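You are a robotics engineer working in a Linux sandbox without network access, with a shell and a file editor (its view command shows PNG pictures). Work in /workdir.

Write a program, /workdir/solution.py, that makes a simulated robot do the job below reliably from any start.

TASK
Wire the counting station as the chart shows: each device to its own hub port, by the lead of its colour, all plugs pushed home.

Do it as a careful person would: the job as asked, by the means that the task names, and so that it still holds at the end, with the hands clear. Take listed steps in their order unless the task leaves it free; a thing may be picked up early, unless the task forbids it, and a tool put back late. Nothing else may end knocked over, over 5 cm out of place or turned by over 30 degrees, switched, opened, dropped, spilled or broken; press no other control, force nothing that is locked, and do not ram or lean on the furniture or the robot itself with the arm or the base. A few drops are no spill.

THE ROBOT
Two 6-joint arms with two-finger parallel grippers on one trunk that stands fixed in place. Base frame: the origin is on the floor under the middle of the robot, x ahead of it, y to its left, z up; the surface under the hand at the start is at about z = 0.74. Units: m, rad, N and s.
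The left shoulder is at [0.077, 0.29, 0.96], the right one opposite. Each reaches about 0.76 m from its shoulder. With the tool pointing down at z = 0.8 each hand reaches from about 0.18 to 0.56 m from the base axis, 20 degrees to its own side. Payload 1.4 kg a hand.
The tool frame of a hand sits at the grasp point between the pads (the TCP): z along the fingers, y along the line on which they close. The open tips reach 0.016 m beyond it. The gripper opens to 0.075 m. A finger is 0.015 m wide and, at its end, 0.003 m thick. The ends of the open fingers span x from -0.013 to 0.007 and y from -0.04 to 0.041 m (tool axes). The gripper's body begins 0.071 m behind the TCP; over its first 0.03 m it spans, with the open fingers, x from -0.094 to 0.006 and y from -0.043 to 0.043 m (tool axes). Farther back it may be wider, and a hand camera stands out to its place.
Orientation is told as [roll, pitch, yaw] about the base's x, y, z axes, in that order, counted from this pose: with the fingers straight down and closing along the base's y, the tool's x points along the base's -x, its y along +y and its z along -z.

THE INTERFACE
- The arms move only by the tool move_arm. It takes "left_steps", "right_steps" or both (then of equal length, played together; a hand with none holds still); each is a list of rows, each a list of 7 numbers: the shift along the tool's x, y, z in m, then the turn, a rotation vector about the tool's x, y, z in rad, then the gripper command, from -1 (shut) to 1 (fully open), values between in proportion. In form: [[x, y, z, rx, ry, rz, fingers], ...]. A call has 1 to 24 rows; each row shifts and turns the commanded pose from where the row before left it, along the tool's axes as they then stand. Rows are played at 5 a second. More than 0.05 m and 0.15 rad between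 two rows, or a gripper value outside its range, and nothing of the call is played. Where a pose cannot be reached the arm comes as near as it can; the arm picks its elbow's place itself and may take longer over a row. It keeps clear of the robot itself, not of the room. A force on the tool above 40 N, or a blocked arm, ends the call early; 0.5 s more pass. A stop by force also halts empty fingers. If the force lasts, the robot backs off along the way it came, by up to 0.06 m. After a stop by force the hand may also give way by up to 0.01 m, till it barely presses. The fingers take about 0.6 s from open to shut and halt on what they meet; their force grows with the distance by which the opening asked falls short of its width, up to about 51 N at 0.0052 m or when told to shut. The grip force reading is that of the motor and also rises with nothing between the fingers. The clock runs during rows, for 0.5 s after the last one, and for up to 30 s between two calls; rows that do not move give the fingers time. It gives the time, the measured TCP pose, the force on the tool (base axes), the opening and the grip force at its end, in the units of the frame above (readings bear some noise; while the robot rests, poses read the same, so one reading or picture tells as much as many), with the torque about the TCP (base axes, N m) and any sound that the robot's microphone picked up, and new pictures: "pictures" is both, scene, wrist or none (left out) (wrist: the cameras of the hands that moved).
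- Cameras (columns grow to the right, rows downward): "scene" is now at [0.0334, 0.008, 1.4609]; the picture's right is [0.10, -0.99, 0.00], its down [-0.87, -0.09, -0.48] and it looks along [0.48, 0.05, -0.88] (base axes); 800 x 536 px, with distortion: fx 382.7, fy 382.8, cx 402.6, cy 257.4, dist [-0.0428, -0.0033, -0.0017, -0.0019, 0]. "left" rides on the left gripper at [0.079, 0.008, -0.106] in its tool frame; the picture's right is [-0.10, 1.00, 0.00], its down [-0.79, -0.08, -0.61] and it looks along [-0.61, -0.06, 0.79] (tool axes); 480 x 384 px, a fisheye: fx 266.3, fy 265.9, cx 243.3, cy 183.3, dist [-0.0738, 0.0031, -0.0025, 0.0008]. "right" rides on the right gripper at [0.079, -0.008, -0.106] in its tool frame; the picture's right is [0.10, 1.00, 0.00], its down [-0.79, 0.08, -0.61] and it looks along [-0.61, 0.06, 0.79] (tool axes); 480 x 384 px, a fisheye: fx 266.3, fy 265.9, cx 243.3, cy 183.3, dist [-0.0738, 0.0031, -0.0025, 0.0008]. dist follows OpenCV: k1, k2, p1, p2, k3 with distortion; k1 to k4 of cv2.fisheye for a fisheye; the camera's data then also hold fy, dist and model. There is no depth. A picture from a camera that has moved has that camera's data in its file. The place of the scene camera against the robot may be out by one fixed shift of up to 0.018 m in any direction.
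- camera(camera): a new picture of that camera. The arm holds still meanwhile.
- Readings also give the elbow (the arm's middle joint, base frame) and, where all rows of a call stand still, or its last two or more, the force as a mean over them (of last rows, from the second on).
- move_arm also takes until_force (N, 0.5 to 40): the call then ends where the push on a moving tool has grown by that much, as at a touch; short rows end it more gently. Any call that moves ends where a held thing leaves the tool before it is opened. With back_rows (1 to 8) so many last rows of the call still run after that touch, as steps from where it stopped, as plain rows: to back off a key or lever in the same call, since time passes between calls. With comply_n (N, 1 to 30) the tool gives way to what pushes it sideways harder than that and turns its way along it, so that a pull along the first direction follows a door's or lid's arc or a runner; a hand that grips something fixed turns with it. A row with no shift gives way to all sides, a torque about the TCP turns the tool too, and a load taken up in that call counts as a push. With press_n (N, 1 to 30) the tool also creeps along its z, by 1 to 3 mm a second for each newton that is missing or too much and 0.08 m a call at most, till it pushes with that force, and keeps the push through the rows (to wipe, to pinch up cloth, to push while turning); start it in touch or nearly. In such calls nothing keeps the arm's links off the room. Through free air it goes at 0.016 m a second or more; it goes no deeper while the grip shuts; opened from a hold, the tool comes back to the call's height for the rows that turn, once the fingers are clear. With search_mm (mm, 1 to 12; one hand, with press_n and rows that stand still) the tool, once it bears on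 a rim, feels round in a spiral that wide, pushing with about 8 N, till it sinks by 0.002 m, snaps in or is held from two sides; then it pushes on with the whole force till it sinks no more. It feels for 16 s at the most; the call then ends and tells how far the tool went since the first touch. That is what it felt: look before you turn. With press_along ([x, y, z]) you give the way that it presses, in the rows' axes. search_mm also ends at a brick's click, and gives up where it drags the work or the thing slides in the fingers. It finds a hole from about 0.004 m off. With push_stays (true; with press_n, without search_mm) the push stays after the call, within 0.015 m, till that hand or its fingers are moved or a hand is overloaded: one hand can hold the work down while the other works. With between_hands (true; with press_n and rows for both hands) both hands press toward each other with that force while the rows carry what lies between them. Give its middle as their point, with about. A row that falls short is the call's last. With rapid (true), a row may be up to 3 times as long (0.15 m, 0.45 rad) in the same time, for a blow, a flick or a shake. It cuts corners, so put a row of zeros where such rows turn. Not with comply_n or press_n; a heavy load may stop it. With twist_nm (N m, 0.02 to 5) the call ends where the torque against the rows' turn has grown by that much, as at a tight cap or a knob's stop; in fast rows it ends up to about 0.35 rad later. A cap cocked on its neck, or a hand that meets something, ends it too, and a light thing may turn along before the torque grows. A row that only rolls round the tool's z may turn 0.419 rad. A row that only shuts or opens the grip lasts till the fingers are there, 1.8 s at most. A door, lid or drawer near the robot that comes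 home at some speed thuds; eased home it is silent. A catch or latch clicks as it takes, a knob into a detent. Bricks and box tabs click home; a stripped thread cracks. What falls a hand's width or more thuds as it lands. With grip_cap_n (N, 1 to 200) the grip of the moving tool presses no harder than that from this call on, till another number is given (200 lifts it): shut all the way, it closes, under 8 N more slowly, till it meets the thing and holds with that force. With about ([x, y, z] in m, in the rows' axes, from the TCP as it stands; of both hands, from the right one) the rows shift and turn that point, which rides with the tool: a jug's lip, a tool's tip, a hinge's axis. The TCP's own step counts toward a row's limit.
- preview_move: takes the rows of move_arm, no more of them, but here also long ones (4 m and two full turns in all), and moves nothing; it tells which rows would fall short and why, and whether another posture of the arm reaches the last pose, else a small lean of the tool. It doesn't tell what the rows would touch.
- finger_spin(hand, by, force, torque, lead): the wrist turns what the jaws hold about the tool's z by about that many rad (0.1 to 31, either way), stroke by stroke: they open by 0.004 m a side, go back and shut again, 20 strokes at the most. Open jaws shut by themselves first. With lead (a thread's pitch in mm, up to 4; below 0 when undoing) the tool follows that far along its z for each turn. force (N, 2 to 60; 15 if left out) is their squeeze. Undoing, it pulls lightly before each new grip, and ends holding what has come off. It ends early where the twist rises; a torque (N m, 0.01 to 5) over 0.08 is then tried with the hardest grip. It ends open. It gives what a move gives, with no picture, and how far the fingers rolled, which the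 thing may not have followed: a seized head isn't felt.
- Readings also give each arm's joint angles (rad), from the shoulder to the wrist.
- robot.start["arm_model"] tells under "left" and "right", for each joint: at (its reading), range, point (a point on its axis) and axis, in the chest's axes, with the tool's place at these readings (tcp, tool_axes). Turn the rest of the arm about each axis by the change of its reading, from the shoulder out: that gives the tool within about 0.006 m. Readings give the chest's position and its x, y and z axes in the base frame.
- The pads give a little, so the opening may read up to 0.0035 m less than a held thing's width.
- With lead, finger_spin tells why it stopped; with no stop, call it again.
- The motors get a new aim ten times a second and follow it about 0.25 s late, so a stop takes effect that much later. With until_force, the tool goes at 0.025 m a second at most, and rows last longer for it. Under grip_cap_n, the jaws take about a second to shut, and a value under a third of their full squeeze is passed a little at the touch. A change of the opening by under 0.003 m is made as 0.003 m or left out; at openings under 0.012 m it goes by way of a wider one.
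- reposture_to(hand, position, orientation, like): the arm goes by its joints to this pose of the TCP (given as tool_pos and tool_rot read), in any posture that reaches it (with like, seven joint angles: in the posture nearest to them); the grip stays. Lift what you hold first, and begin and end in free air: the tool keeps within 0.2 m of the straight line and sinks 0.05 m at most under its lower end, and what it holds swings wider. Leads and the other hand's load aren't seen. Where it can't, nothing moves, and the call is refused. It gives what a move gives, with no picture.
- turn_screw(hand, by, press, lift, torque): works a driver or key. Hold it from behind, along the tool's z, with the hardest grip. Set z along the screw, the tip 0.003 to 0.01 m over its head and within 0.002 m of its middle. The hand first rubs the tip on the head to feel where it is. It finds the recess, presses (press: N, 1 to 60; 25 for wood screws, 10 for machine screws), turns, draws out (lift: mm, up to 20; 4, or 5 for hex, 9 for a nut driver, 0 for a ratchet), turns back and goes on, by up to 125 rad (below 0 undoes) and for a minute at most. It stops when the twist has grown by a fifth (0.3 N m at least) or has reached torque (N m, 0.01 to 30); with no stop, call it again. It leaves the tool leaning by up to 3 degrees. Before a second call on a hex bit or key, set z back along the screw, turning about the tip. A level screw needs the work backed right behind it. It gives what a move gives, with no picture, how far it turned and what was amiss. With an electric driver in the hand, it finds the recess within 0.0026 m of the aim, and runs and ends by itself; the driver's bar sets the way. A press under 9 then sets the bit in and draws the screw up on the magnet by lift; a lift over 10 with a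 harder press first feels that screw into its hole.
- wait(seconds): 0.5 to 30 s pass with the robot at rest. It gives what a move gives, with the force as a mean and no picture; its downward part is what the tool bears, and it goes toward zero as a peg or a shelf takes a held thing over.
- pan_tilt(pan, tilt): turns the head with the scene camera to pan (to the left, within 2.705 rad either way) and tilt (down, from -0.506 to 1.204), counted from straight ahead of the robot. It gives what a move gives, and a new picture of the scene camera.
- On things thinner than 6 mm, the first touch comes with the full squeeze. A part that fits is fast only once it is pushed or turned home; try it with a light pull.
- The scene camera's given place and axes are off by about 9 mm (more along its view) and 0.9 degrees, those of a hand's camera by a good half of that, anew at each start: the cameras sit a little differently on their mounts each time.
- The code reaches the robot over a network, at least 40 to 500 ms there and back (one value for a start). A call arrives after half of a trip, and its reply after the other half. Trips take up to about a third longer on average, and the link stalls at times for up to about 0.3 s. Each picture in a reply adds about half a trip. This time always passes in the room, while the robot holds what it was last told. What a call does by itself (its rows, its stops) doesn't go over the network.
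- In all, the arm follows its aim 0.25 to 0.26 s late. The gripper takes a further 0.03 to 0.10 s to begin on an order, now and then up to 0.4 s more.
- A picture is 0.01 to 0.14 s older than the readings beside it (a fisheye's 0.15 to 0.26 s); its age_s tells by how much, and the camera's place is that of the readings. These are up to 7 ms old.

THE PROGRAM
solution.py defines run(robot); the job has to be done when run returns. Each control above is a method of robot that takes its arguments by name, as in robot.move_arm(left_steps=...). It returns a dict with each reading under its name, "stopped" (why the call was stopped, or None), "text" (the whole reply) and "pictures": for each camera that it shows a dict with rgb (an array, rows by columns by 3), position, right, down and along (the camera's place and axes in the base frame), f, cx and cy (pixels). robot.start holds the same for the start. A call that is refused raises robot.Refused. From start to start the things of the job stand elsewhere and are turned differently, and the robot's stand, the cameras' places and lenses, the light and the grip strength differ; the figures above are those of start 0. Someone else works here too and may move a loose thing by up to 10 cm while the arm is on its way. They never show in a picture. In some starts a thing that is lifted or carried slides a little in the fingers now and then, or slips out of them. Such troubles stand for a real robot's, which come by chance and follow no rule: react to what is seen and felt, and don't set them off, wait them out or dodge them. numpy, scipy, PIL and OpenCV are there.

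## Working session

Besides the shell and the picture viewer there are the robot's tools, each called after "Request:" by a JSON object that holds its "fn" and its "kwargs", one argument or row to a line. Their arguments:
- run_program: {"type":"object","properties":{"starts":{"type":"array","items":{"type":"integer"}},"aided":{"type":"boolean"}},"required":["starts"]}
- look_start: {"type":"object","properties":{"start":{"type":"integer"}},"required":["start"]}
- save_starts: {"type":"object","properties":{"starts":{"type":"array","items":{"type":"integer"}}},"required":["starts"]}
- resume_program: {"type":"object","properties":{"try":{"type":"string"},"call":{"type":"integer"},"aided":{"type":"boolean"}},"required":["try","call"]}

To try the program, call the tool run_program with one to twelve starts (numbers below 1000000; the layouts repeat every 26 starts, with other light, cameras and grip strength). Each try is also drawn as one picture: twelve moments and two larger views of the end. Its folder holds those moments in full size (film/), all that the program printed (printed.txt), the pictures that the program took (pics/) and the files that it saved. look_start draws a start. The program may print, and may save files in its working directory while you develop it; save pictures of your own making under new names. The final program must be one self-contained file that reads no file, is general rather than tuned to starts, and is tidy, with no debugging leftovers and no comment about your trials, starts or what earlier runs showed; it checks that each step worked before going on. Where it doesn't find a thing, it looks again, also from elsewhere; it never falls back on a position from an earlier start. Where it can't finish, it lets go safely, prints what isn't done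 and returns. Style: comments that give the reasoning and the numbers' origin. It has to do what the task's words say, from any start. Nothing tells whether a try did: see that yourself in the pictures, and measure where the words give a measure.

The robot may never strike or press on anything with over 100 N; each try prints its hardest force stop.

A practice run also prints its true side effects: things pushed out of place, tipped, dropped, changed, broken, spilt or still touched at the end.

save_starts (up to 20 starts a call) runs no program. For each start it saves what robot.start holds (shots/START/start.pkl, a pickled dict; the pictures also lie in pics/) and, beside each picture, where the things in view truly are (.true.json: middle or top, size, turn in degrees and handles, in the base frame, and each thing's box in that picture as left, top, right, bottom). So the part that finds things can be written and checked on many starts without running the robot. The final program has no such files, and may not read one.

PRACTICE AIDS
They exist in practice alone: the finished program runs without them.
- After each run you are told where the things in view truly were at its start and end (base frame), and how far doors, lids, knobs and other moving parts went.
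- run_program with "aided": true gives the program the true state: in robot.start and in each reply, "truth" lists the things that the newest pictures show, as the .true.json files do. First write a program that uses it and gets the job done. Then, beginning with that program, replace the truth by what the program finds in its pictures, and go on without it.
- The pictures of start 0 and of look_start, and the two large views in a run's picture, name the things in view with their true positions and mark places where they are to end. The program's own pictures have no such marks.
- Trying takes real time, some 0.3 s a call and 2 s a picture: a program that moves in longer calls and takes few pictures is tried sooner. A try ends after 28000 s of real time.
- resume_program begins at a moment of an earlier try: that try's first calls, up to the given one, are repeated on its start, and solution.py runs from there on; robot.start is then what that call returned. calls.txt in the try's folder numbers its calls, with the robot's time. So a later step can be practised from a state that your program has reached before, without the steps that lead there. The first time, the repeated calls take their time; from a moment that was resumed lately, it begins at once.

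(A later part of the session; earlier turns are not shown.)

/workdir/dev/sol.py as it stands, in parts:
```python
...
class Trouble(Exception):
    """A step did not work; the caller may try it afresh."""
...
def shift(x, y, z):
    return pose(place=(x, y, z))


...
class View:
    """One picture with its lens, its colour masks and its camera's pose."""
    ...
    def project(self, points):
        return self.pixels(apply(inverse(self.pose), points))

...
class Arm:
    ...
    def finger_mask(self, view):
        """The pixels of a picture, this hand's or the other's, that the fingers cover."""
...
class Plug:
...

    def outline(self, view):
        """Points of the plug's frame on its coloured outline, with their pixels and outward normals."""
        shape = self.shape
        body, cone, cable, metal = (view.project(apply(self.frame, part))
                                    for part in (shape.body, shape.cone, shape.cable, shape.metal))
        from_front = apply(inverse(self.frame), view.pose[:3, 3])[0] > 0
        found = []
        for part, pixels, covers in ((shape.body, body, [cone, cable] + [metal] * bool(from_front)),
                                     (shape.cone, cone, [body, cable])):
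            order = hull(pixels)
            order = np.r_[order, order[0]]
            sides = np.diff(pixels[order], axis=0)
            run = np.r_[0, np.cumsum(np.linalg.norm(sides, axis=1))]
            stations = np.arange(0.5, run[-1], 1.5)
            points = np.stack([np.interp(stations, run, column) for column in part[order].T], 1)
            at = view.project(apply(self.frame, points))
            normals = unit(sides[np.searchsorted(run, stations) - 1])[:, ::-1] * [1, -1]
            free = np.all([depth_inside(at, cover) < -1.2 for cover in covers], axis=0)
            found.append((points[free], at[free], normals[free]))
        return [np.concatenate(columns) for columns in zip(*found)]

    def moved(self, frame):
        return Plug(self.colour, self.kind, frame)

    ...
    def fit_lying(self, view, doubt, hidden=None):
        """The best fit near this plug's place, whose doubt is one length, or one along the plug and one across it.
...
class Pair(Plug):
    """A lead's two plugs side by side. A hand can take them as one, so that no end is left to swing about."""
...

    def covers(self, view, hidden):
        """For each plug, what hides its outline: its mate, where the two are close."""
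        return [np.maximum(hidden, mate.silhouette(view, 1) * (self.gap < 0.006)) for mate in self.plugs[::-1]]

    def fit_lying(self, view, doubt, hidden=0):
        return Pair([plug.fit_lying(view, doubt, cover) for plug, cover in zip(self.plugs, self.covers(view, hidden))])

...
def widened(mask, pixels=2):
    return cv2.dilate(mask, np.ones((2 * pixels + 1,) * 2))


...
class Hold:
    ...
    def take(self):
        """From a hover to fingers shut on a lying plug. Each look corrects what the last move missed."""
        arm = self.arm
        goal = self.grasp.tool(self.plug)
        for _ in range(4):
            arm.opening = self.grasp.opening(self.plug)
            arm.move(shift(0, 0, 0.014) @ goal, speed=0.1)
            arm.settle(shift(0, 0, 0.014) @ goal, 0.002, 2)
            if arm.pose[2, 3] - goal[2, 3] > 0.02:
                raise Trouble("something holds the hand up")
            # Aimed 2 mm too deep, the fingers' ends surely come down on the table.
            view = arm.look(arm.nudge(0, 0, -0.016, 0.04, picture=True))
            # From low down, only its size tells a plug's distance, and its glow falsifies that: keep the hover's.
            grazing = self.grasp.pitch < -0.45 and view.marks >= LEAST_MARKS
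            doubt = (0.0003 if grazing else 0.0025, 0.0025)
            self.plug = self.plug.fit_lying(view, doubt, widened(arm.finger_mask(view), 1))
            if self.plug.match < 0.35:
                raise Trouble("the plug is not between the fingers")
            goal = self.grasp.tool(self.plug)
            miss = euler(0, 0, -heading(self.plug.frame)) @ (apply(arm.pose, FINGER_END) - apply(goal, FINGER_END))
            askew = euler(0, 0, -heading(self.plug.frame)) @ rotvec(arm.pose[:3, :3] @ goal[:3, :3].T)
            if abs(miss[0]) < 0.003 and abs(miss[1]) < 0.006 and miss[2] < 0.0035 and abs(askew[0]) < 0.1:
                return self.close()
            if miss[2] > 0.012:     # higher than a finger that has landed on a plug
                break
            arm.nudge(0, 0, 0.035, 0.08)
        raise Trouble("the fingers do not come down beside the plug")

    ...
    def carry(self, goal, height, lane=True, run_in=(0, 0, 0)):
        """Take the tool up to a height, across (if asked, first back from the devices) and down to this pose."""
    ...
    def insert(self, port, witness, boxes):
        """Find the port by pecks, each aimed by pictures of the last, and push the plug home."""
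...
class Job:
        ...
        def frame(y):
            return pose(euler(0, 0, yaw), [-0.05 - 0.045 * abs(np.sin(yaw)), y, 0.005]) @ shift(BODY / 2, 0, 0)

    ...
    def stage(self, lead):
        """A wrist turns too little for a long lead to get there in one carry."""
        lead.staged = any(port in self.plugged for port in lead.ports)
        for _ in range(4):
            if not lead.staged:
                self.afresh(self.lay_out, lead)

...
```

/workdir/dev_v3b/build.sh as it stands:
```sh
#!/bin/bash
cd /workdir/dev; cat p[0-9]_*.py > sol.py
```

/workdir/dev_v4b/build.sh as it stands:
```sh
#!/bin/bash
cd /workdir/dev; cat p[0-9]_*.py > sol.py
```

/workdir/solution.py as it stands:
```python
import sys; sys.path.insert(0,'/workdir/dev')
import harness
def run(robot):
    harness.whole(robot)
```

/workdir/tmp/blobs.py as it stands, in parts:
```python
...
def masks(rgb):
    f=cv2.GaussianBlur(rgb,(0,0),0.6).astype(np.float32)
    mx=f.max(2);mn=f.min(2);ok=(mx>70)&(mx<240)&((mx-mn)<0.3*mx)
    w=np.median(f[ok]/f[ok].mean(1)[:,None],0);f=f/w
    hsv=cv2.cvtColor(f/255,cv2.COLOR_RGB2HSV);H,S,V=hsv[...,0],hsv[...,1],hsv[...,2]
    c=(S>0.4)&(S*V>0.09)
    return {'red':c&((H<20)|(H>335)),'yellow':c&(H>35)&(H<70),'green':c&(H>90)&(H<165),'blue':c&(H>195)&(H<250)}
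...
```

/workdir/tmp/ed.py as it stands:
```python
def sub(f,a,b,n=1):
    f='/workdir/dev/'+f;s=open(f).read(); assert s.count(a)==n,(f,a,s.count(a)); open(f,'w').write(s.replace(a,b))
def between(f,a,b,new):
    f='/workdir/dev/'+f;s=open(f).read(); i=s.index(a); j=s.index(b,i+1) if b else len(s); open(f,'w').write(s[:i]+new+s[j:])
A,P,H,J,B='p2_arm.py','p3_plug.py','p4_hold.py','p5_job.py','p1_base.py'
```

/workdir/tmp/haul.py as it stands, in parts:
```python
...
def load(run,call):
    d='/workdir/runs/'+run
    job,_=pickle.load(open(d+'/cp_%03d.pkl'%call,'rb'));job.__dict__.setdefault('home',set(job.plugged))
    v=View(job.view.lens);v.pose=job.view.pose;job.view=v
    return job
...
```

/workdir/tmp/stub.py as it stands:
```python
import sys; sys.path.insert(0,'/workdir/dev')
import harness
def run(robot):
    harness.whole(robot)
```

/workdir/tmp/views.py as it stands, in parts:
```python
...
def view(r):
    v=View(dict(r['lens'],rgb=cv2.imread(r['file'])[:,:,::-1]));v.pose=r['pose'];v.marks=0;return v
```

Request:
{"fn": "run_program", "kwargs": {
  "starts": [109,110,105,106,112,113,114,115,116,117,118,119]
}}

```text
start 109: the program ran to its end; ended at 754 s after 399 calls; force stops 1, the hardest at 40 N; side effects: none; picture: runs/047_start109/film.png
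truly, at the start (base frame, m): green lead middle [0.59, 0.441, 0.742]; green flat plug middle [0.457, 0.399, 0.745], turned 98.0 degrees; green barrel plug middle [0.45, 0.447, 0.745], turned 98.0 degrees; blue lead middle [0.348, -0.149, 0.742]; blue flat plug middle [0.296, -0.069, 0.745], turned 19.0 degrees; blue jack plug middle [0.341, -0.051, 0.745], turned 19.0 degrees; red lead middle [0.395, 0.203, 0.742]; red flat plug middle [0.374, 0.114, 0.745], turned 151.0 degrees; red square plug middle [0.331, 0.135, 0.746], turned 151.0 degrees; yellow lead middle [0.43, -0.342, 0.742]; yellow flat plug middle [0.309, -0.336, 0.745], turned 97.0 degrees; yellow slim plug middle [0.305, -0.288, 0.744], turned 97.0 degrees
truly, at the end (base frame, m): green lead middle [0.353, 0.179, 0.757]; green flat plug middle [0.446, 0.032, 0.776], turned -90.0 degrees; green barrel plug middle [0.446, 0.325, 0.775], turned -90.0 degrees; blue lead middle [0.37, 0.134, 0.76]; blue flat plug middle [0.446, 0.076, 0.775], turned -90.0 degrees; blue jack plug middle [0.448, 0.19, 0.776], turned -90.0 degrees; red lead middle [0.361, -0.105, 0.759]; red flat plug middle [0.446, -0.056, 0.776], turned -90.0 degrees; red square plug middle [0.448, -0.155, 0.775], turned -90.0 degrees; yellow lead middle [0.337, -0.137, 0.756]; yellow flat plug middle [0.446, -0.012, 0.775], turned -90.0 degrees; yellow slim plug middle [0.445, -0.28, 0.775], turned -90.0 degrees; blank block middle [0.378, -0.591, 0.75], turned -13.0 degrees; letter f block middle [0.376, -0.649, 0.752], turned -78.0 degrees; figure five block middle [0.436, -0.591, 0.752], turned -84.0 degrees; letter r block middle [0.439, -0.644, 0.752], turned -76.0 degrees

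start 110: the program ran to its end; ended at 893 s after 414 calls; force stops 1, the hardest at 40 N; side effects: none; picture: runs/047_start110/film.png
truly, at the start (base frame, m): green lead middle [0.46, 0.335, 0.742]; green flat plug middle [0.329, 0.284, 0.745], turned 68.0 degrees; green barrel plug middle [0.347, 0.329, 0.745], turned 68.0 degrees; blue lead middle [0.374, -0.195, 0.742]; blue flat plug middle [0.379, -0.1, 0.745], turned -18.0 degrees; blue jack plug middle [0.426, -0.112, 0.745], turned -18.0 degrees; red lead middle [0.385, 0.132, 0.742]; red flat plug middle [0.388, 0.04, 0.745], turned 167.0 degrees; red square plug middle [0.341, 0.049, 0.746], turned 167.0 degrees; yellow lead middle [0.516, -0.432, 0.742]; yellow flat plug middle [0.409, -0.393, 0.745], turned 82.0 degrees; yellow slim plug middle [0.417, -0.346, 0.744], turned 82.0 degrees
truly, at the end (base frame, m): green lead middle [0.358, 0.131, 0.758]; green flat plug middle [0.446, -0.018, 0.776], turned -90.0 degrees; green barrel plug middle [0.446, 0.275, 0.776], turned -90.0 degrees; blue lead middle [0.37, 0.084, 0.759]; blue flat plug middle [0.446, 0.026, 0.776], turned -90.0 degrees; blue jack plug middle [0.448, 0.14, 0.776], turned -90.0 degrees; red lead middle [0.36, -0.155, 0.761]; red flat plug middle [0.446, -0.106, 0.776], turned -90.0 degrees; red square plug middle [0.448, -0.205, 0.776], turned -90.0 degrees; yellow lead middle [0.345, -0.181, 0.757]; yellow flat plug middle [0.446, -0.062, 0.776], turned -90.0 degrees; yellow slim plug middle [0.445, -0.33, 0.776], turned -90.0 degrees; blank block middle [0.378, -0.641, 0.75], turned -13.0 degrees; figure five block middle [0.436, -0.641, 0.752], turned -84.0 degrees; letter f block middle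 [0.376, -0.699, 0.752], turned -78.0 degrees; letter r block middle [0.439, -0.694, 0.752], turned -76.0 degrees

start 105: the program ran to its end; ended at 790 s after 394 calls; force stops 0; side effects: none; picture: runs/047_start105/film.png
truly, at the start (base frame, m): green lead middle [0.523, 0.374, 0.742]; green flat plug middle [0.384, 0.393, 0.745], turned 72.0 degrees; green barrel plug middle [0.399, 0.439, 0.745], turned 72.0 degrees; blue lead middle [0.329, -0.183, 0.742]; blue flat plug middle [0.299, -0.093, 0.745], turned 4.0 degrees; blue jack plug middle [0.346, -0.087, 0.745], turned 4.0 degrees; red lead middle [0.375, 0.154, 0.742]; red flat plug middle [0.342, 0.068, 0.745], turned 144.0 degrees; red square plug middle [0.302, 0.094, 0.746], turned 144.0 degrees; yellow lead middle [0.5, -0.469, 0.742]; yellow flat plug middle [0.37, -0.5, 0.745], turned 93.0 degrees; yellow slim plug middle [0.369, -0.452, 0.744], turned 93.0 degrees
truly, at the end (base frame, m): green lead middle [0.352, 0.129, 0.757]; green flat plug middle [0.446, -0.018, 0.776], turned -90.0 degrees; green barrel plug middle [0.445, 0.275, 0.775], turned -90.0 degrees; blue lead middle [0.37, 0.084, 0.76]; blue flat plug middle [0.446, 0.026, 0.776], turned -90.0 degrees; blue jack plug middle [0.448, 0.14, 0.776], turned -90.0 degrees; red lead middle [0.361, -0.155, 0.761]; red flat plug middle [0.446, -0.106, 0.776], turned -90.0 degrees; red square plug middle [0.448, -0.205, 0.776], turned -90.0 degrees; yellow lead middle [0.335, -0.196, 0.756]; yellow flat plug middle [0.446, -0.062, 0.775], turned -90.0 degrees; yellow slim plug middle [0.445, -0.33, 0.776], turned -90.0 degrees; blank block middle [0.378, -0.641, 0.75], turned -13.0 degrees; figure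 five block middle [0.436, -0.641, 0.752], turned -84.0 degrees; letter f block middle [0.376, -0.699, 0.752], turned -78.0 degrees; letter r block middle [0.439, -0.694, 0.752], turned -76.0 degrees

start 106: the program ran to its end; ended at 819 s after 404 calls; force stops 0; side effects: none; picture: runs/047_start106/film.png
truly, at the start (base frame, m): green lead middle [0.492, 0.402, 0.742]; green flat plug middle [0.383, 0.317, 0.745], turned 80.0 degrees; green barrel plug middle [0.391, 0.364, 0.745], turned 80.0 degrees; blue lead middle [0.373, -0.084, 0.742]; blue flat plug middle [0.307, -0.016, 0.745], turned 29.0 degrees; blue jack plug middle [0.348, 0.01, 0.745], turned 29.0 degrees; red lead middle [0.379, 0.167, 0.742]; red flat plug middle [0.349, 0.081, 0.745], turned 145.0 degrees; red square plug middle [0.308, 0.107, 0.746], turned 145.0 degrees; yellow lead middle [0.463, -0.378, 0.742]; yellow flat plug middle [0.354, -0.44, 0.745], turned 123.0 degrees; yellow slim plug middle [0.329, -0.399, 0.744], turned 123.0 degrees
truly, at the end (base frame, m): green lead middle [0.361, 0.174, 0.76]; green flat plug middle [0.446, 0.032, 0.776], turned -90.0 degrees; green barrel plug middle [0.446, 0.325, 0.775], turned -90.0 degrees; blue lead middle [0.37, 0.134, 0.76]; blue flat plug middle [0.446, 0.076, 0.776], turned -90.0 degrees; blue jack plug middle [0.448, 0.19, 0.776], turned -90.0 degrees; red lead middle [0.361, -0.106, 0.761]; red flat plug middle [0.446, -0.056, 0.776], turned -90.0 degrees; red square plug middle [0.448, -0.155, 0.776], turned -90.0 degrees; yellow lead middle [0.335, -0.14, 0.757]; yellow flat plug middle [0.446, -0.012, 0.776], turned -90.0 degrees; yellow slim plug middle [0.445, -0.28, 0.776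], turned -90.0 degrees; blank block middle [0.378, -0.591, 0.75], turned -13.0 degrees; letter f block middle [0.376, -0.649, 0.752], turned -78.0 degrees; figure five block middle [0.436, -0.591, 0.752], turned -84.0 degrees; figure seven block middle [0.374, -0.707, 0.752], turned -87.0 degrees

start 112: the program ran to its end; ended at 805 s after 417 calls; force stops 0; side effects: none; picture: runs/047_start112/film.png
truly, at the start (base frame, m): green lead middle [0.519, 0.452, 0.742]; green flat plug middle [0.401, 0.377, 0.745], turned 113.0 degrees; green barrel plug middle [0.382, 0.421, 0.745], turned 112.0 degrees; blue lead middle [0.394, -0.171, 0.742]; blue flat plug middle [0.412, -0.078, 0.745], turned -25.0 degrees; blue jack plug middle [0.456, -0.096, 0.745], turned -25.0 degrees; red lead middle [0.436, 0.09, 0.742]; red flat plug middle [0.464, 0.003, 0.745], turned -178.0 degrees; red square plug middle [0.416, -0.001, 0.746], turned -178.0 degrees; yellow lead middle [0.661, -0.367, 0.742]; yellow flat plug middle [0.543, -0.429, 0.745], turned 107.0 degrees; yellow slim plug middle [0.53, -0.383, 0.744], turned 107.0 degrees
truly, at the end (base frame, m): green lead middle [0.402, 0.179, 0.756]; green flat plug middle [0.496, 0.032, 0.775], turned -90.0 degrees; green barrel plug middle [0.496, 0.325, 0.775], turned -90.0 degrees; blue lead middle [0.421, 0.134, 0.76]; blue flat plug middle [0.496, 0.076, 0.776], turned -90.0 degrees; blue jack plug middle [0.498, 0.19, 0.776], turned -90.0 degrees; red lead middle [0.411, -0.105, 0.76]; red flat plug middle [0.496, -0.056, 0.776], turned -90.0 degrees; red square plug middle [0.498, -0.155, 0.776], turned -90.0 degrees; yellow lead middle [0.384, -0.146, 0.756]; yellow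 flat plug middle [0.496, -0.012, 0.775], turned -90.0 degrees; yellow slim plug middle [0.495, -0.28, 0.775], turned -92.0 degrees; blank block middle [0.428, -0.591, 0.75], turned -13.0 degrees; letter f block middle [0.426, -0.649, 0.752], turned -78.0 degrees; figure five block middle [0.486, -0.591, 0.752], turned -84.0 degrees; figure seven block middle [0.424, -0.707, 0.752], turned -87.0 degrees

start 113: the program ran to its end; ended at 792 s after 366 calls; force stops 0; side effects: none; picture: runs/047_start113/film.png
truly, at the start (base frame, m): green lead middle [0.548, 0.419, 0.742]; green flat plug middle [0.409, 0.407, 0.745], turned 85.0 degrees; green barrel plug middle [0.413, 0.455, 0.745], turned 85.0 degrees; blue lead middle [0.378, -0.244, 0.742]; blue flat plug middle [0.317, -0.171, 0.745], turned 26.0 degrees; blue jack plug middle [0.359, -0.148, 0.745], turned 26.0 degrees; red lead middle [0.408, 0.127, 0.742]; red flat plug middle [0.388, 0.037, 0.745], turned 152.0 degrees; red square plug middle [0.344, 0.058, 0.746], turned 152.0 degrees; yellow lead middle [0.518, -0.425, 0.742]; yellow flat plug middle [0.414, -0.412, 0.745], turned 111.0 degrees; yellow slim plug middle [0.398, -0.367, 0.744], turned 111.0 degrees
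truly, at the end (base frame, m): green lead middle [0.352, 0.129, 0.757]; green flat plug middle [0.446, -0.018, 0.776], turned -90.0 degrees; green barrel plug middle [0.445, 0.275, 0.775], turned -90.0 degrees; blue lead middle [0.37, 0.084, 0.759]; blue flat plug middle [0.446, 0.026, 0.775], turned -90.0 degrees; blue jack plug middle [0.448, 0.14, 0.776], turned -90.0 degrees; red lead middle [0.361, -0.156, 0.758]; red flat plug middle [0.446, -0.106, 0.775], turned -90.0 degrees; red square plug middle [0.448, -0.205, 0.775], turned -89.0 degrees; yellow lead middle [0.344, -0.179, 0.756]; yellow flat plug middle [0.446, -0.062, 0.775], turned -90.0 degrees; yellow slim plug middle [0.445, -0.33, 0.776], turned -90.0 degrees; blank block middle [0.378, -0.641, 0.75], turned -13.0 degrees; figure five block middle [0.436, -0.641, 0.752], turned -84.0 degrees; letter f block middle [0.376, -0.699, 0.752], turned -78.0 degrees; letter r block middle [0.439, -0.694, 0.752], turned -76.0 degrees

start 114: the program ran to its end; ended at 875 s after 382 calls; force stops 0; side effects: none; picture: runs/047_start114/film.png
truly, at the start (base frame, m): green lead middle [0.442, 0.389, 0.742]; green flat plug middle [0.31, 0.333, 0.745], turned 87.0 degrees; green barrel plug middle [0.313, 0.381, 0.745], turned 86.0 degrees; blue lead middle [0.432, -0.169, 0.742]; blue flat plug middle [0.38, -0.097, 0.745], turned 33.0 degrees; blue jack plug middle [0.419, -0.069, 0.745], turned 33.0 degrees; red lead middle [0.418, 0.247, 0.742]; red flat plug middle [0.391, 0.159, 0.745], turned 146.0 degrees; red square plug middle [0.35, 0.184, 0.746], turned 146.0 degrees; yellow lead middle [0.527, -0.425, 0.742]; yellow flat plug middle [0.395, -0.448, 0.745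], turned 89.0 degrees; yellow slim plug middle [0.397, -0.4, 0.744], turned 89.0 degrees
truly, at the end (base frame, m): green lead middle [0.353, 0.18, 0.759]; green flat plug middle [0.446, 0.032, 0.776], turned -90.0 degrees; green barrel plug middle [0.446, 0.325, 0.775], turned -90.0 degrees; blue lead middle [0.375, 0.132, 0.761]; blue flat plug middle [0.446, 0.076, 0.776], turned -90.0 degrees; blue jack plug middle [0.448, 0.19, 0.776], turned -90.0 degrees; red lead middle [0.361, -0.107, 0.76]; red flat plug middle [0.446, -0.056, 0.775], turned -90.0 degrees; red square plug middle [0.448, -0.155, 0.776], turned -90.0 degrees; yellow lead middle [0.335, -0.146, 0.756]; yellow flat plug middle [0.446, -0.012, 0.776], turned -90.0 degrees; yellow slim plug middle [0.445, -0.28, 0.776], turned -90.0 degrees; blank block middle [0.378, -0.591, 0.75], turned -13.0 degrees; letter f block middle [0.376, -0.649, 0.752], turned -78.0 degrees; figure five block middle [0.436, -0.591, 0.752], turned -84.0 degrees; letter r block middle [0.439, -0.644, 0.752], turned -76.0 degrees

start 115: the program ran to its end; ended at 813 s after 404 calls; force stops 0; side effects: none; picture: runs/047_start115/film.png
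truly, at the start (base frame, m): green lead middle [0.447, 0.378, 0.742]; green flat plug middle [0.335, 0.29, 0.745], turned 93.0 degrees; green barrel plug middle [0.333, 0.338, 0.745], turned 93.0 degrees; blue lead middle [0.425, -0.231, 0.742]; blue flat plug middle [0.376, -0.151, 0.745], turned 20.0 degrees; blue jack plug middle [0.42, -0.133, 0.745], turned 20.0 degrees; red lead middle [0.385, 0.212, 0.742]; red flat plug middle [0.361, 0.123, 0.745], turned 150.0 degrees; red square plug middle [0.319, 0.146, 0.746], turned 150.0 degrees; yellow lead middle [0.532, -0.375, 0.742]; yellow flat plug middle [0.408, -0.41, 0.745], turned 104.0 degrees; yellow slim plug middle [0.397, -0.363, 0.744], turned 104.0 degrees
truly, at the end (base frame, m): green lead middle [0.355, 0.181, 0.757]; green flat plug middle [0.446, 0.032, 0.776], turned -90.0 degrees; green barrel plug middle [0.446, 0.325, 0.775], turned -90.0 degrees; blue lead middle [0.371, 0.133, 0.759]; blue flat plug middle [0.446, 0.076, 0.775], turned -90.0 degrees; blue jack plug middle [0.448, 0.19, 0.776], turned -90.0 degrees; red lead middle [0.361, -0.105, 0.759]; red flat plug middle [0.446, -0.056, 0.775], turned -90.0 degrees; red square plug middle [0.448, -0.155, 0.776], turned -90.0 degrees; yellow lead middle [0.335, -0.142, 0.756]; yellow flat plug middle [0.446, -0.012, 0.775], turned -90.0 degrees; yellow slim plug middle [0.445, -0.28, 0.776], turned -91.0 degrees; blank block middle [0.378, -0.591, 0.75], turned -13.0 degrees; letter f block middle [0.376, -0.649, 0.752], turned -78.0 degrees; figure five block middle [0.436, -0.591, 0.752], turned -84.0 degrees; letter r block middle [0.439, -0.644, 0.752], turned -76.0 degrees

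start 116: the program ran to its end; ended at 847 s after 402 calls; force stops 0; side effects: none; picture: runs/047_start116/film.png
truly, at the start (base frame, m): green lead middle [0.557, 0.465, 0.742]; green flat plug middle [0.457, 0.367, 0.745], turned 125.0 degrees; green barrel plug middle [0.43, 0.407, 0.745], turned 125.0 degrees; blue lead middle [0.351, -0.299, 0.742]; blue flat plug middle [0.35, -0.204, 0.745], turned -14.0 degrees; blue jack plug middle [0.397, -0.213, 0.745], turned -14.0 degrees; red lead middle [0.407, 0.101, 0.742]; red flat plug middle [0.384, 0.012, 0.745], turned 150.0 degrees; red square plug middle [0.341, 0.034, 0.746], turned 150.0 degrees; yellow lead middle [0.446, -0.395, 0.743]; yellow flat plug middle [0.338, -0.414, 0.745], turned 123.0 degrees; yellow slim plug middle [0.313, -0.374, 0.744], turned 121.0 degrees
truly, at the end (base frame, m): green lead middle [0.352, 0.129, 0.756]; green flat plug middle [0.446, -0.018, 0.775], turned -90.0 degrees; green barrel plug middle [0.446, 0.275, 0.775], turned -90.0 degrees; blue lead middle [0.37, 0.084, 0.76]; blue flat plug middle [0.446, 0.026, 0.776], turned -90.0 degrees; blue jack plug middle [0.448, 0.14, 0.776], turned -90.0 degrees; red lead middle [0.361, -0.155, 0.759]; red flat plug middle [0.446, -0.106, 0.776], turned -90.0 degrees; red square plug middle [0.448, -0.205, 0.775], turned -90.0 degrees; yellow lead middle [0.34, -0.183, 0.757]; yellow flat plug middle [0.446, -0.062, 0.776], turned -90.0 degrees; yellow slim plug middle [0.445, -0.33, 0.776], turned -90.0 degrees; blank block middle [0.378, -0.641, 0.75], turned -13.0 degrees; figure five block middle [0.436, -0.641, 0.752], turned -84.0 degrees; letter f block middle [0.376, -0.699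, 0.752], turned -78.0 degrees; letter r block middle [0.439, -0.694, 0.752], turned -76.0 degrees

start 117: the program ran to its end; ended at 832 s after 434 calls; force stops 0; side effects: none; picture: runs/047_start117/film.png
truly, at the start (base frame, m): green lead middle [0.511, 0.481, 0.742]; green flat plug middle [0.373, 0.457, 0.745], turned 90.0 degrees; green barrel plug middle [0.373, 0.505, 0.745], turned 90.0 degrees; blue lead middle [0.404, -0.143, 0.742]; blue flat plug middle [0.352, -0.063, 0.745], turned 19.0 degrees; blue jack plug middle [0.396, -0.045, 0.745], turned 19.0 degrees; red lead middle [0.295, 0.13, 0.742]; red flat plug middle [0.356, 0.062, 0.745], turned -154.0 degrees; red square plug middle [0.314, 0.039, 0.746], turned -154.0 degrees; yellow lead middle [0.441, -0.343, 0.742]; yellow flat plug middle [0.325, -0.311, 0.745], turned 84.0 degrees; yellow slim plug middle [0.331, -0.263, 0.744], turned 84.0 degrees
truly, at the end (base frame, m): green lead middle [0.352, 0.179, 0.757]; green flat plug middle [0.446, 0.032, 0.776], turned -90.0 degrees; green barrel plug middle [0.446, 0.325, 0.776], turned -90.0 degrees; blue lead middle [0.37, 0.134, 0.76]; blue flat plug middle [0.446, 0.076, 0.776], turned -90.0 degrees; blue jack plug middle [0.448, 0.19, 0.776], turned -90.0 degrees; red lead middle [0.361, -0.105, 0.76]; red flat plug middle [0.446, -0.056, 0.776], turned -90.0 degrees; red square plug middle [0.448, -0.155, 0.776], turned -90.0 degrees; yellow lead middle [0.337, -0.137, 0.756]; yellow flat plug middle [0.446, -0.012, 0.775], turned -90.0 degrees; yellow slim plug middle [0.445, -0.28, 0.776], turned -90.0 degrees; blank block middle [0.378, -0.591, 0.75], turned -13.0 degrees; letter f block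 middle [0.376, -0.649, 0.752], turned -78.0 degrees; figure five block middle [0.436, -0.591, 0.752], turned -84.0 degrees; letter r block middle [0.439, -0.644, 0.752], turned -76.0 degrees

start 118: the program ran to its end; ended at 846 s after 403 calls; force stops 0; side effects: none; picture: runs/047_start118/film.png
truly, at the start (base frame, m): green lead middle [0.545, 0.47, 0.742]; green flat plug middle [0.406, 0.454, 0.745], turned 87.0 degrees; green barrel plug middle [0.408, 0.502, 0.745], turned 87.0 degrees; blue lead middle [0.321, -0.07, 0.742]; blue flat plug middle [0.305, 0.024, 0.745], turned -5.0 degrees; blue jack plug middle [0.353, 0.023, 0.745], turned -5.0 degrees; red lead middle [0.405, 0.224, 0.742]; red flat plug middle [0.379, 0.136, 0.745], turned 148.0 degrees; red square plug middle [0.338, 0.16, 0.746], turned 148.0 degrees; yellow lead middle [0.51, -0.446, 0.742]; yellow flat plug middle [0.381, -0.479, 0.745], turned 94.0 degrees; yellow slim plug middle [0.379, -0.431, 0.744], turned 94.0 degrees; wiring chart middle [0.708, 0.066, 0.873], turned -92.0 degrees
truly, at the end (base frame, m): green lead middle [0.353, 0.179, 0.758]; green flat plug middle [0.446, 0.032, 0.776], turned -90.0 degrees; green barrel plug middle [0.446, 0.325, 0.776], turned -90.0 degrees; blue lead middle [0.37, 0.134, 0.76]; blue flat plug middle [0.446, 0.076, 0.776], turned -90.0 degrees; blue jack plug middle [0.448, 0.19, 0.776], turned -90.0 degrees; red lead middle [0.361, -0.106, 0.76]; red flat plug middle [0.446, -0.056, 0.775], turned -90.0 degrees; red square plug middle [0.448, -0.155, 0.776], turned -90.0 degrees; yellow lead middle [0.335, -0.146, 0.756]; yellow flat plug middle [0.446, -0.012, 0.775], turned -90.0 degrees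; yellow slim plug middle [0.445, -0.28, 0.776], turned -90.0 degrees; blank block middle [0.378, -0.591, 0.75], turned -13.0 degrees; letter f block middle [0.376, -0.649, 0.752], turned -78.0 degrees; figure five block middle [0.436, -0.591, 0.752], turned -84.0 degrees; letter r block middle [0.439, -0.644, 0.752], turned -76.0 degrees

start 119: the program ran to its end; ended at 744 s after 385 calls; force stops 0; side effects: none; picture: runs/047_start119/film.png
truly, at the start (base frame, m): green lead middle [0.485, 0.415, 0.742]; green flat plug middle [0.39, 0.312, 0.745], turned 125.0 degrees; green barrel plug middle [0.363, 0.351, 0.745], turned 125.0 degrees; blue lead middle [0.375, -0.241, 0.742]; blue flat plug middle [0.351, -0.148, 0.745], turned 0.0 degrees; blue jack plug middle [0.399, -0.146, 0.745], turned 0.0 degrees; red lead middle [0.393, 0.188, 0.742]; red flat plug middle [0.411, 0.098, 0.745], turned 176.0 degrees; red square plug middle [0.363, 0.1, 0.746], turned 176.0 degrees; yellow lead middle [0.449, -0.367, 0.742]; yellow flat plug middle [0.329, -0.408, 0.745], turned 110.0 degrees; yellow slim plug middle [0.314, -0.362, 0.744], turned 110.0 degrees
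truly, at the end (base frame, m): green lead middle [0.352, 0.177, 0.757]; green flat plug middle [0.446, 0.032, 0.776], turned -90.0 degrees; green barrel plug middle [0.446, 0.325, 0.776], turned -90.0 degrees; blue lead middle [0.37, 0.134, 0.76]; blue flat plug middle [0.446, 0.076, 0.775], turned -90.0 degrees; blue jack plug middle [0.448, 0.19, 0.776], turned -90.0 degrees; red lead middle [0.361, -0.106, 0.76]; red flat plug middle [0.446, -0.056, 0.775], turned -90.0 degrees; red square plug middle [0.448, -0.155, 0.776], turned -90.0 degrees; yellow lead middle [0.335, -0.14, 0.757]; yellow flat plug middle [0.446, -0.012, 0.775], turned -90.0 degrees; yellow slim plug middle [0.445, -0.28, 0.776], turned -91.0 degrees; blank block middle [0.378, -0.591, 0.75], turned -13.0 degrees; letter f block middle [0.376, -0.649, 0.752], turned -78.0 degrees; figure five block middle [0.436, -0.591, 0.752], turned -84.0 degrees; letter r block middle [0.439, -0.644, 0.752], turned -76.0 degrees
```

```bash
cd /workdir; cp tmp/final_046.py solution.py; grep -B4 -A1 "force on\|Setback" runs/047_*/log.txt | sed 's/runs.047_start//;s/.log.txt//' | cut -c1-200; echo; grep takefit runs/047_*/log.txt | sed 's/runs.047_start//;s/.log.txt//' | awk '$11<0.62 || $13-$11>0.1' | cut -c1-170; grep -c takefit runs/047_*/log.txt | tr '\n' ' '
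```

```text
109- 125   231     tip square [ 6.3 -0.  -0.7] rpy [ 0.3 -0.8  0.1] m0.57 end [-17.6  -4.3] p-42.1 F [ 0. -0. -4.] marks 187
109- 125   231     push square 19
109- 127   237     tip square [ 7.6 -0.2 -0.1] rpy [ 0.3 -1.1  0. ] m0.70 end [-17.7  -4.3] p-41.0 F [-2. -0. -2.] marks 185
109- 127   237     push square 25
109: 128   241    ! move_arm stopped in row 15 (right hand): the force on the tool passed its limit at 40 N (the readings are from after the stop); the commanded pose is now the measured one snap []
109- 135   252   inspect 6 x 0.0 m0.92 marks 287
--
110- 168   354 SURVEY home [2, 5, 6]
110- 168   354   sees radi blue jack( -43,  -4, -16) s318 f0.87 m0.95
110- 169   360   hover blue jack( -43,  -3, -15) s0 f0.00 m0.96 tilt 1 off [-0.5  0.5  0.1] marks 275
110- 172   364   takefit jack along 0.0003 marks 171 m 0.24 loose 0.22 moved [ 0.1  0.5 -0.4] [ 2.4 -0.4 -0.1] [(np.float64(0.24), 10)]
110:Setback: the plug is not between the fingers
110- 175   370   inspect 1 none marks 267
110- 178   374 SURVEY home [2, 5, 6]
110- 178   374   sees radi blue jack( -43,  -4, -16) s320 f0.88 m0.95
110- 179   380   hover blue jack( -43,  -3, -15) s0 f0.00 m0.97 tilt 1 off [-0.5  0.4 -0.1] marks 262
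110- 182   385   takefit jack along 0.0003 marks 145 m 0.25 loose 0.22 moved [ 0.   0.1 -0.5] [ 1.4 -0.  -1. ] [(np.float64(0.25), 11)]
110:Setback: the plug is not between the fingers
110- 185   391   inspect 1 none marks 270
--
110- 337   726   takefit pair along 0.0003 marks 99 m 0.73 loose 0.76 moved [-0.1 -0.4  0. ] [ 0.7 -2.2  0. ] [(np.float64(0.81), 61), (np.float64(0.73), 37)]
110- 338   733   took left pitch (-0.6, False, 0) green pair( -81, 341, -64) s0 f0.00 m0.73 w 27.4 held [-9.5  0.  21.2] [179.8 -34.3 180. ] end in plug [-14.9   0.   -3.9]
110- 338   733   carry left pair [-77.6 354.5  29. ] [  0.  -34.4 -28.6] (0.1,)
110- 343   743   part green flat^-4( -71, 363, -41) s0 f0.00 m0.85 green barrel( -86, 351, -30) s0 f0.00 m0.84 gap 3.8
110: 346   748    ! move_arm stopped in row 4 (left hand): the force on the tool passed its limit at 40 N (the readings are from after the stop); the commanded pose is now the measured one None []
110- 354   759 SURVEY home [1, 2, 4, 5, 6, 7]
--
116- 153   314 SURVEY home [2, 5, 6]
116- 153   314   sees radi blue jack( -36,  13,  -8) s317 f0.91 m0.91
116- 154   319   hover blue jack( -38,  13,  -8) s0 f0.00 m0.96 tilt 2 off [-1.7  0.3  0.5] marks 323
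116- 157   324   takefit jack along 0.0003 marks 219 m 0.25 loose 0.25 moved [ 0.2 -0.5 -0.1] [ 2.3 -0.9 -0.6] [(np.float64(0.25), 11)]
116:Setback: the plug is not between the fingers
116- 160   329   inspect 1 none marks 257

109: 295   554   takefit pair along 0.0003 marks 48 m 0.41 loose 0.42 moved [ 0.1 -0.4 -0. ] [ 0.8 -0.4  0. ] [(np.float64(0.41), 14), (np.float64(0.87), 24)]
110: 172   364   takefit jack along 0.0003 marks 171 m 0.24 loose 0.22 moved [ 0.1  0.5 -0.4] [ 2.4 -0.4 -0.1] [(np.float64(0.24), 10)]
110: 182   385   takefit jack along 0.0003 marks 145 m 0.25 loose 0.22 moved [ 0.   0.1 -0.5] [ 1.4 -0.  -1. ] [(np.float64(0.25), 11)]
110: 386   828   takefit flat along 0.0003 marks 77 m 0.57 loose 0.57 moved [ 0.7  0.6 -1.3] [ 0.7  0.6 -1.4] [(np.float64(0.57), 35)]
115: 376   753   takefit flat along 0.0003 marks 29 m 0.60 loose 0.64 moved [ 0.3  0.4 -1. ] [ 1.  -0.7 -0.6] [(np.float64(0.6), 34)]
116: 157   324   takefit jack along 0.0003 marks 219 m 0.25 loose 0.25 moved [ 0.2 -0.5 -0.1] [ 2.3 -0.9 -0.6] [(np.float64(0.25), 11)]
116: 167   343   takefit jack along 0.0003 marks 215 m 0.59 loose 0.60 moved [ 0.1  0.1 -0.8] [-0.9  0.2 -0.9] [(np.float64(0.59), 22)]
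116: 265   556   takefit flat along 0.0003 marks 153 m 0.53 loose 0.53 moved [-0.4  0.1  0.4] [ 1.6  1.9 -0.4] [(np.float64(0.53), 33)]
116: 314   661   takefit pair along 0.0003 marks 118 m 0.60 loose 0.63 moved [ 0.7 -0.8  0. ] [ 1.3 -1.7  0. ] [(np.float64(0.7), 33), (np.float64(0.6), 29)]
118: 375   784   takefit flat along 0.0025 marks 0 m 0.58 loose 0.58 moved [-0.1  0.1 -0.4] [-0.1  0.1 -0.4] [(np.float64(0.58), 33)]
runs/047_start105/log.txt:14 runs/047_start106/log.txt:15 runs/047_start109/log.txt:14 runs/047_start110/log.txt:16 runs/047_start112/log.txt:15 runs/047_start113/log.txt:13 runs/047_start114/log.txt:14 runs/047_start115/log.txt:14 runs/047_start116/log.txt:15 runs/047_start117/log.txt:15 runs/047_start118/log.txt:16 runs/047_start119/log.txt:14 
```

```bash
cd /workdir; cat > tmp/t22.py <<'E'
import sys,pickle
sys.path.insert(0,'/workdir/dev')
from sol import *
T=[]
for f in sys.argv[1:]:
    p,lens,po,marks,hid,doubt,g,tool=pickle.load(open('/workdir/runs/'+f+'.pkl','rb'))
    v=View(lens);v.pose=po;r=p.fit_lying(v,doubt,hid.astype(np.float32))
    u=v.project(p.middle);W,H,Z=130,100,3
    x0,y0=int(u[0]-W/2),int(u[1]-H/2)
    im=lens['rgb'][y0:y0+H,x0:x0+W,::-1]
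    a=cv2.resize((255*(im/255.)**0.6).astype(np.uint8),None,fx=Z,fy=Z,interpolation=cv2.INTER_CUBIC)
    b=cv2.resize(cv2.cvtColor(np.clip(v.tints[p.colour][y0:y0+H,x0:x0+W]*127,0,255).astype(np.uint8),cv2.COLOR_GRAY2BGR),None,fx=Z,fy=Z,interpolation=cv2.INTER_NEAREST)
    for q in getattr(r,'plugs',[r]):
        for px in q.outline(v)[1]:
            c=tuple(np.round((px-[x0,y0]+.5)*Z-.5).astype(int));cv2.circle(a,c,1,(255,255,255),-1);cv2.circle(b,c,1,(0,0,255),-1)
    T.append(np.vstack([a[::-1,::-1],b[::-1,::-1]]))
    print(f,g,r.match)
cv2.imwrite('/workdir/tmp/b.png',np.hstack(T))
E
python3 tmp/t22.py 047_start110/tf_172 047_start116/tf_157 047_start109/tf_295 047_start116/tf_265
```

```text
047_start110/tf_172 (-0.7, False, 0) 0.23696261433985302
047_start116/tf_157 (-0.7, False, 0) 0.25430564226213304
047_start109/tf_295 (-0.78, True, 1) 0.4066716273155288
047_start116/tf_265 (-0.7, False, 0) 0.5335191088975367
```

View /workdir/tmp/b.png

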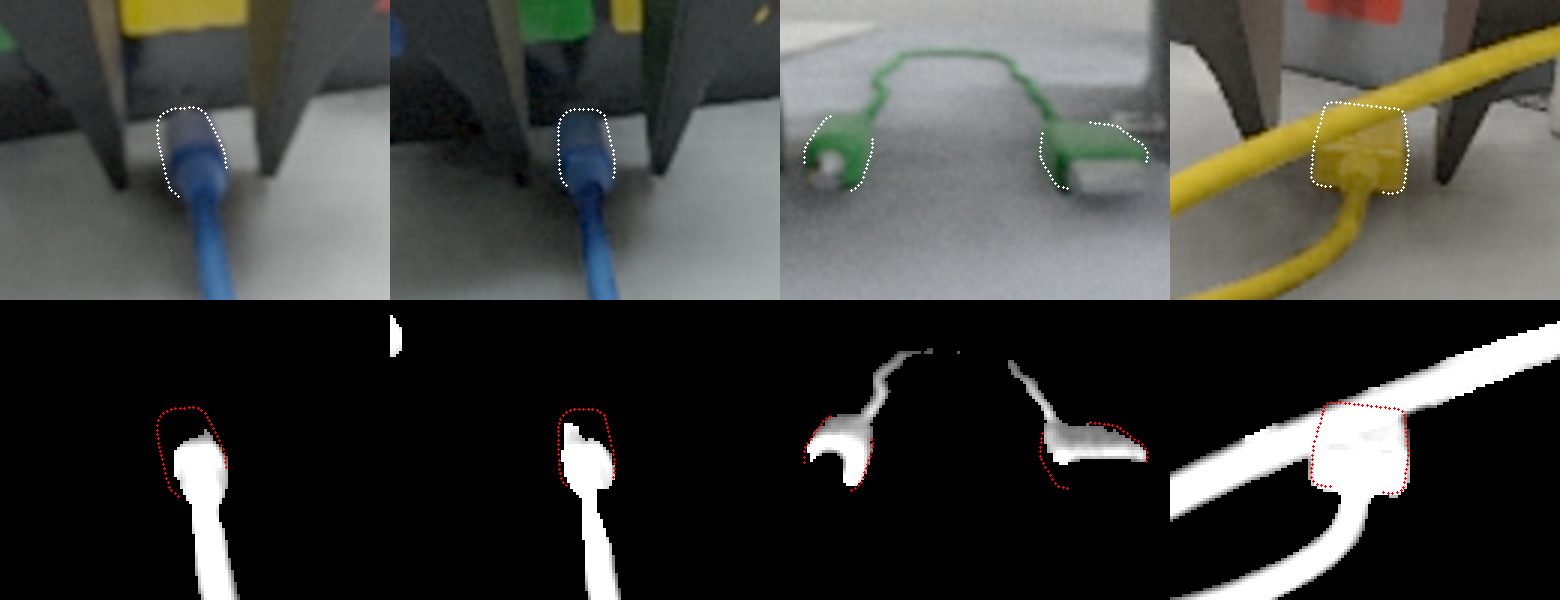

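```bash
cd /workdir; cat > tmp/e52.py <<'E'
import sys; sys.path.insert(0,'/workdir/tmp')
from ed import *
sub(P,'''    def outline(self, view):
''','''    def coloured(self, view):
        """The share of its silhouette that shows its colour."""
        silhouette = self.silhouette(view, 0)
        return (silhouette * view.masks[self.colour]).sum() / (silhouette.sum() + 1)

    def outline(self, view):
''')
sub(P,'''    def covers(self, view, hidden):
''','''    def coloured(self, view):
        return min(plug.coloured(view) for plug in self.plugs)

    def covers(self, view, hidden):
''')
sub(H,'''            self.plug = self.plug.fit_lying(view, doubt, widened(arm.finger_mask(view), 1))
            if self.plug.match < 0.35:
                raise Trouble("the plug is not between the fingers")
''','''            seen = self.plug.fit_lying(view, doubt, widened(arm.finger_mask(view), 1))
            if seen.match > 0.45:
                self.plug = seen
            elif self.plug.coloured(view) < 0.15:   # shade or sheen may spoil its outline, but leave some of its colour
                raise Trouble("the plug is not between the fingers")
''')
sub(J,'''        """A wrist turns too little for a long lead to get there in one carry."""
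        lead.staged = any(port in self.plugged for port in lead.ports)
        for _ in range(4):
''','''        """A wrist turns so little that a long lead takes up to three carries, and each of them may fail."""
        lead.staged = any(port in self.plugged for port in lead.ports)
        for _ in range(7):
''')
E
python3 tmp/e52.py && bash dev/build.sh && awk 'length>120 {print FNR": "$0}' dev/sol.py
cat > tmp/t23.py <<'E'
import sys,pickle,glob
sys.path.insert(0,'/workdir/dev')
from sol import *
R=[]
for f in sorted(glob.glob('/workdir/runs/047_*/tf_*.pkl')):
    p,lens,po,marks,hid,doubt,g,tool=pickle.load(open(f,'rb'))
    v=View(lens);v.pose=po
    def off(d):
        m=lambda q:q.moved(q.frame@shift(0,d,0))
        return (Pair([m(q) for q in p.plugs]) if p.kind=='pair' else m(p)).coloured(v)
    R.append((p.coloured(v),off(0.018),off(-0.018),f[14:],p.colour,p.kind,g))
R.sort()
for r in R[:14]: print('%.2f %.2f %.2f'%r[:3],*r[3:])
a=np.array([r[1:3] for r in R]).ravel();print(len(R),'displaced: share over 0.15:',(a>0.15).mean(),np.percentile(a,[50,90,99]))
E
python3 tmp/t23.py
```

```text
0.36 0.00 0.00 047_start109/tf_295.pkl green pair (-0.78, True, 1)
0.57 0.00 0.00 047_start110/tf_182.pkl blue jack (-0.75, False, 0)
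0.59 0.00 0.00 047_start110/tf_172.pkl blue jack (-0.7, False, 0)
0.60 0.00 0.00 047_start116/tf_157.pkl blue jack (-0.7, False, 0)
0.61 0.00 0.00 047_start110/tf_386.pkl green flat (-0.7, False, 0)
0.64 0.00 0.00 047_start116/tf_366.pkl green flat (-0.7, False, 0)
0.64 0.00 0.00 047_start114/tf_025.pkl blue pair (-0.6, True, 0)
0.64 0.00 0.00 047_start110/tf_359.pkl green barrel (-0.7, False, 0)
0.65 0.00 0.00 047_start112/tf_233.pkl yellow pair (-0.6, True, 0)
0.67 0.00 0.00 047_start115/tf_376.pkl green flat (-0.7, False, 0)
0.67 0.00 0.01 047_start118/tf_375.pkl green flat (-0.7, False, 0)
0.68 0.04 0.00 047_start110/tf_218.pkl yellow pair (-0.6, True, 0)
0.68 0.00 0.00 047_start119/tf_285.pkl green pair (-0.6, True, 0)
0.68 0.00 0.00 047_start116/tf_336.pkl green barrel (-0.7, False, 0)
175 displaced: share over 0.15: 0.04285714285714286 [0.         0.04033252 0.29241037]
```

```bash
cd /workdir; cp tmp/stub.py solution.py; python3 -c "
import sys;sys.path.insert(0,'dev');import sol,harness"; cat > tmp/verdict.py <<'E'
import sys,glob,re
for f in sorted(glob.glob('/workdir/runs/%s_*/log.txt'%sys.argv[1])):
    s=open(f).read()
    print(f.split('/')[-2],s.strip().split('\n')[-1][:70],'| setbacks',re.findall(r'Setback: (.{0,50})',s),'| force',s.count('force on'),'detours',s.count('detour'),'TB',s.count('Traceback'))
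E
```

```text
(no output)
```

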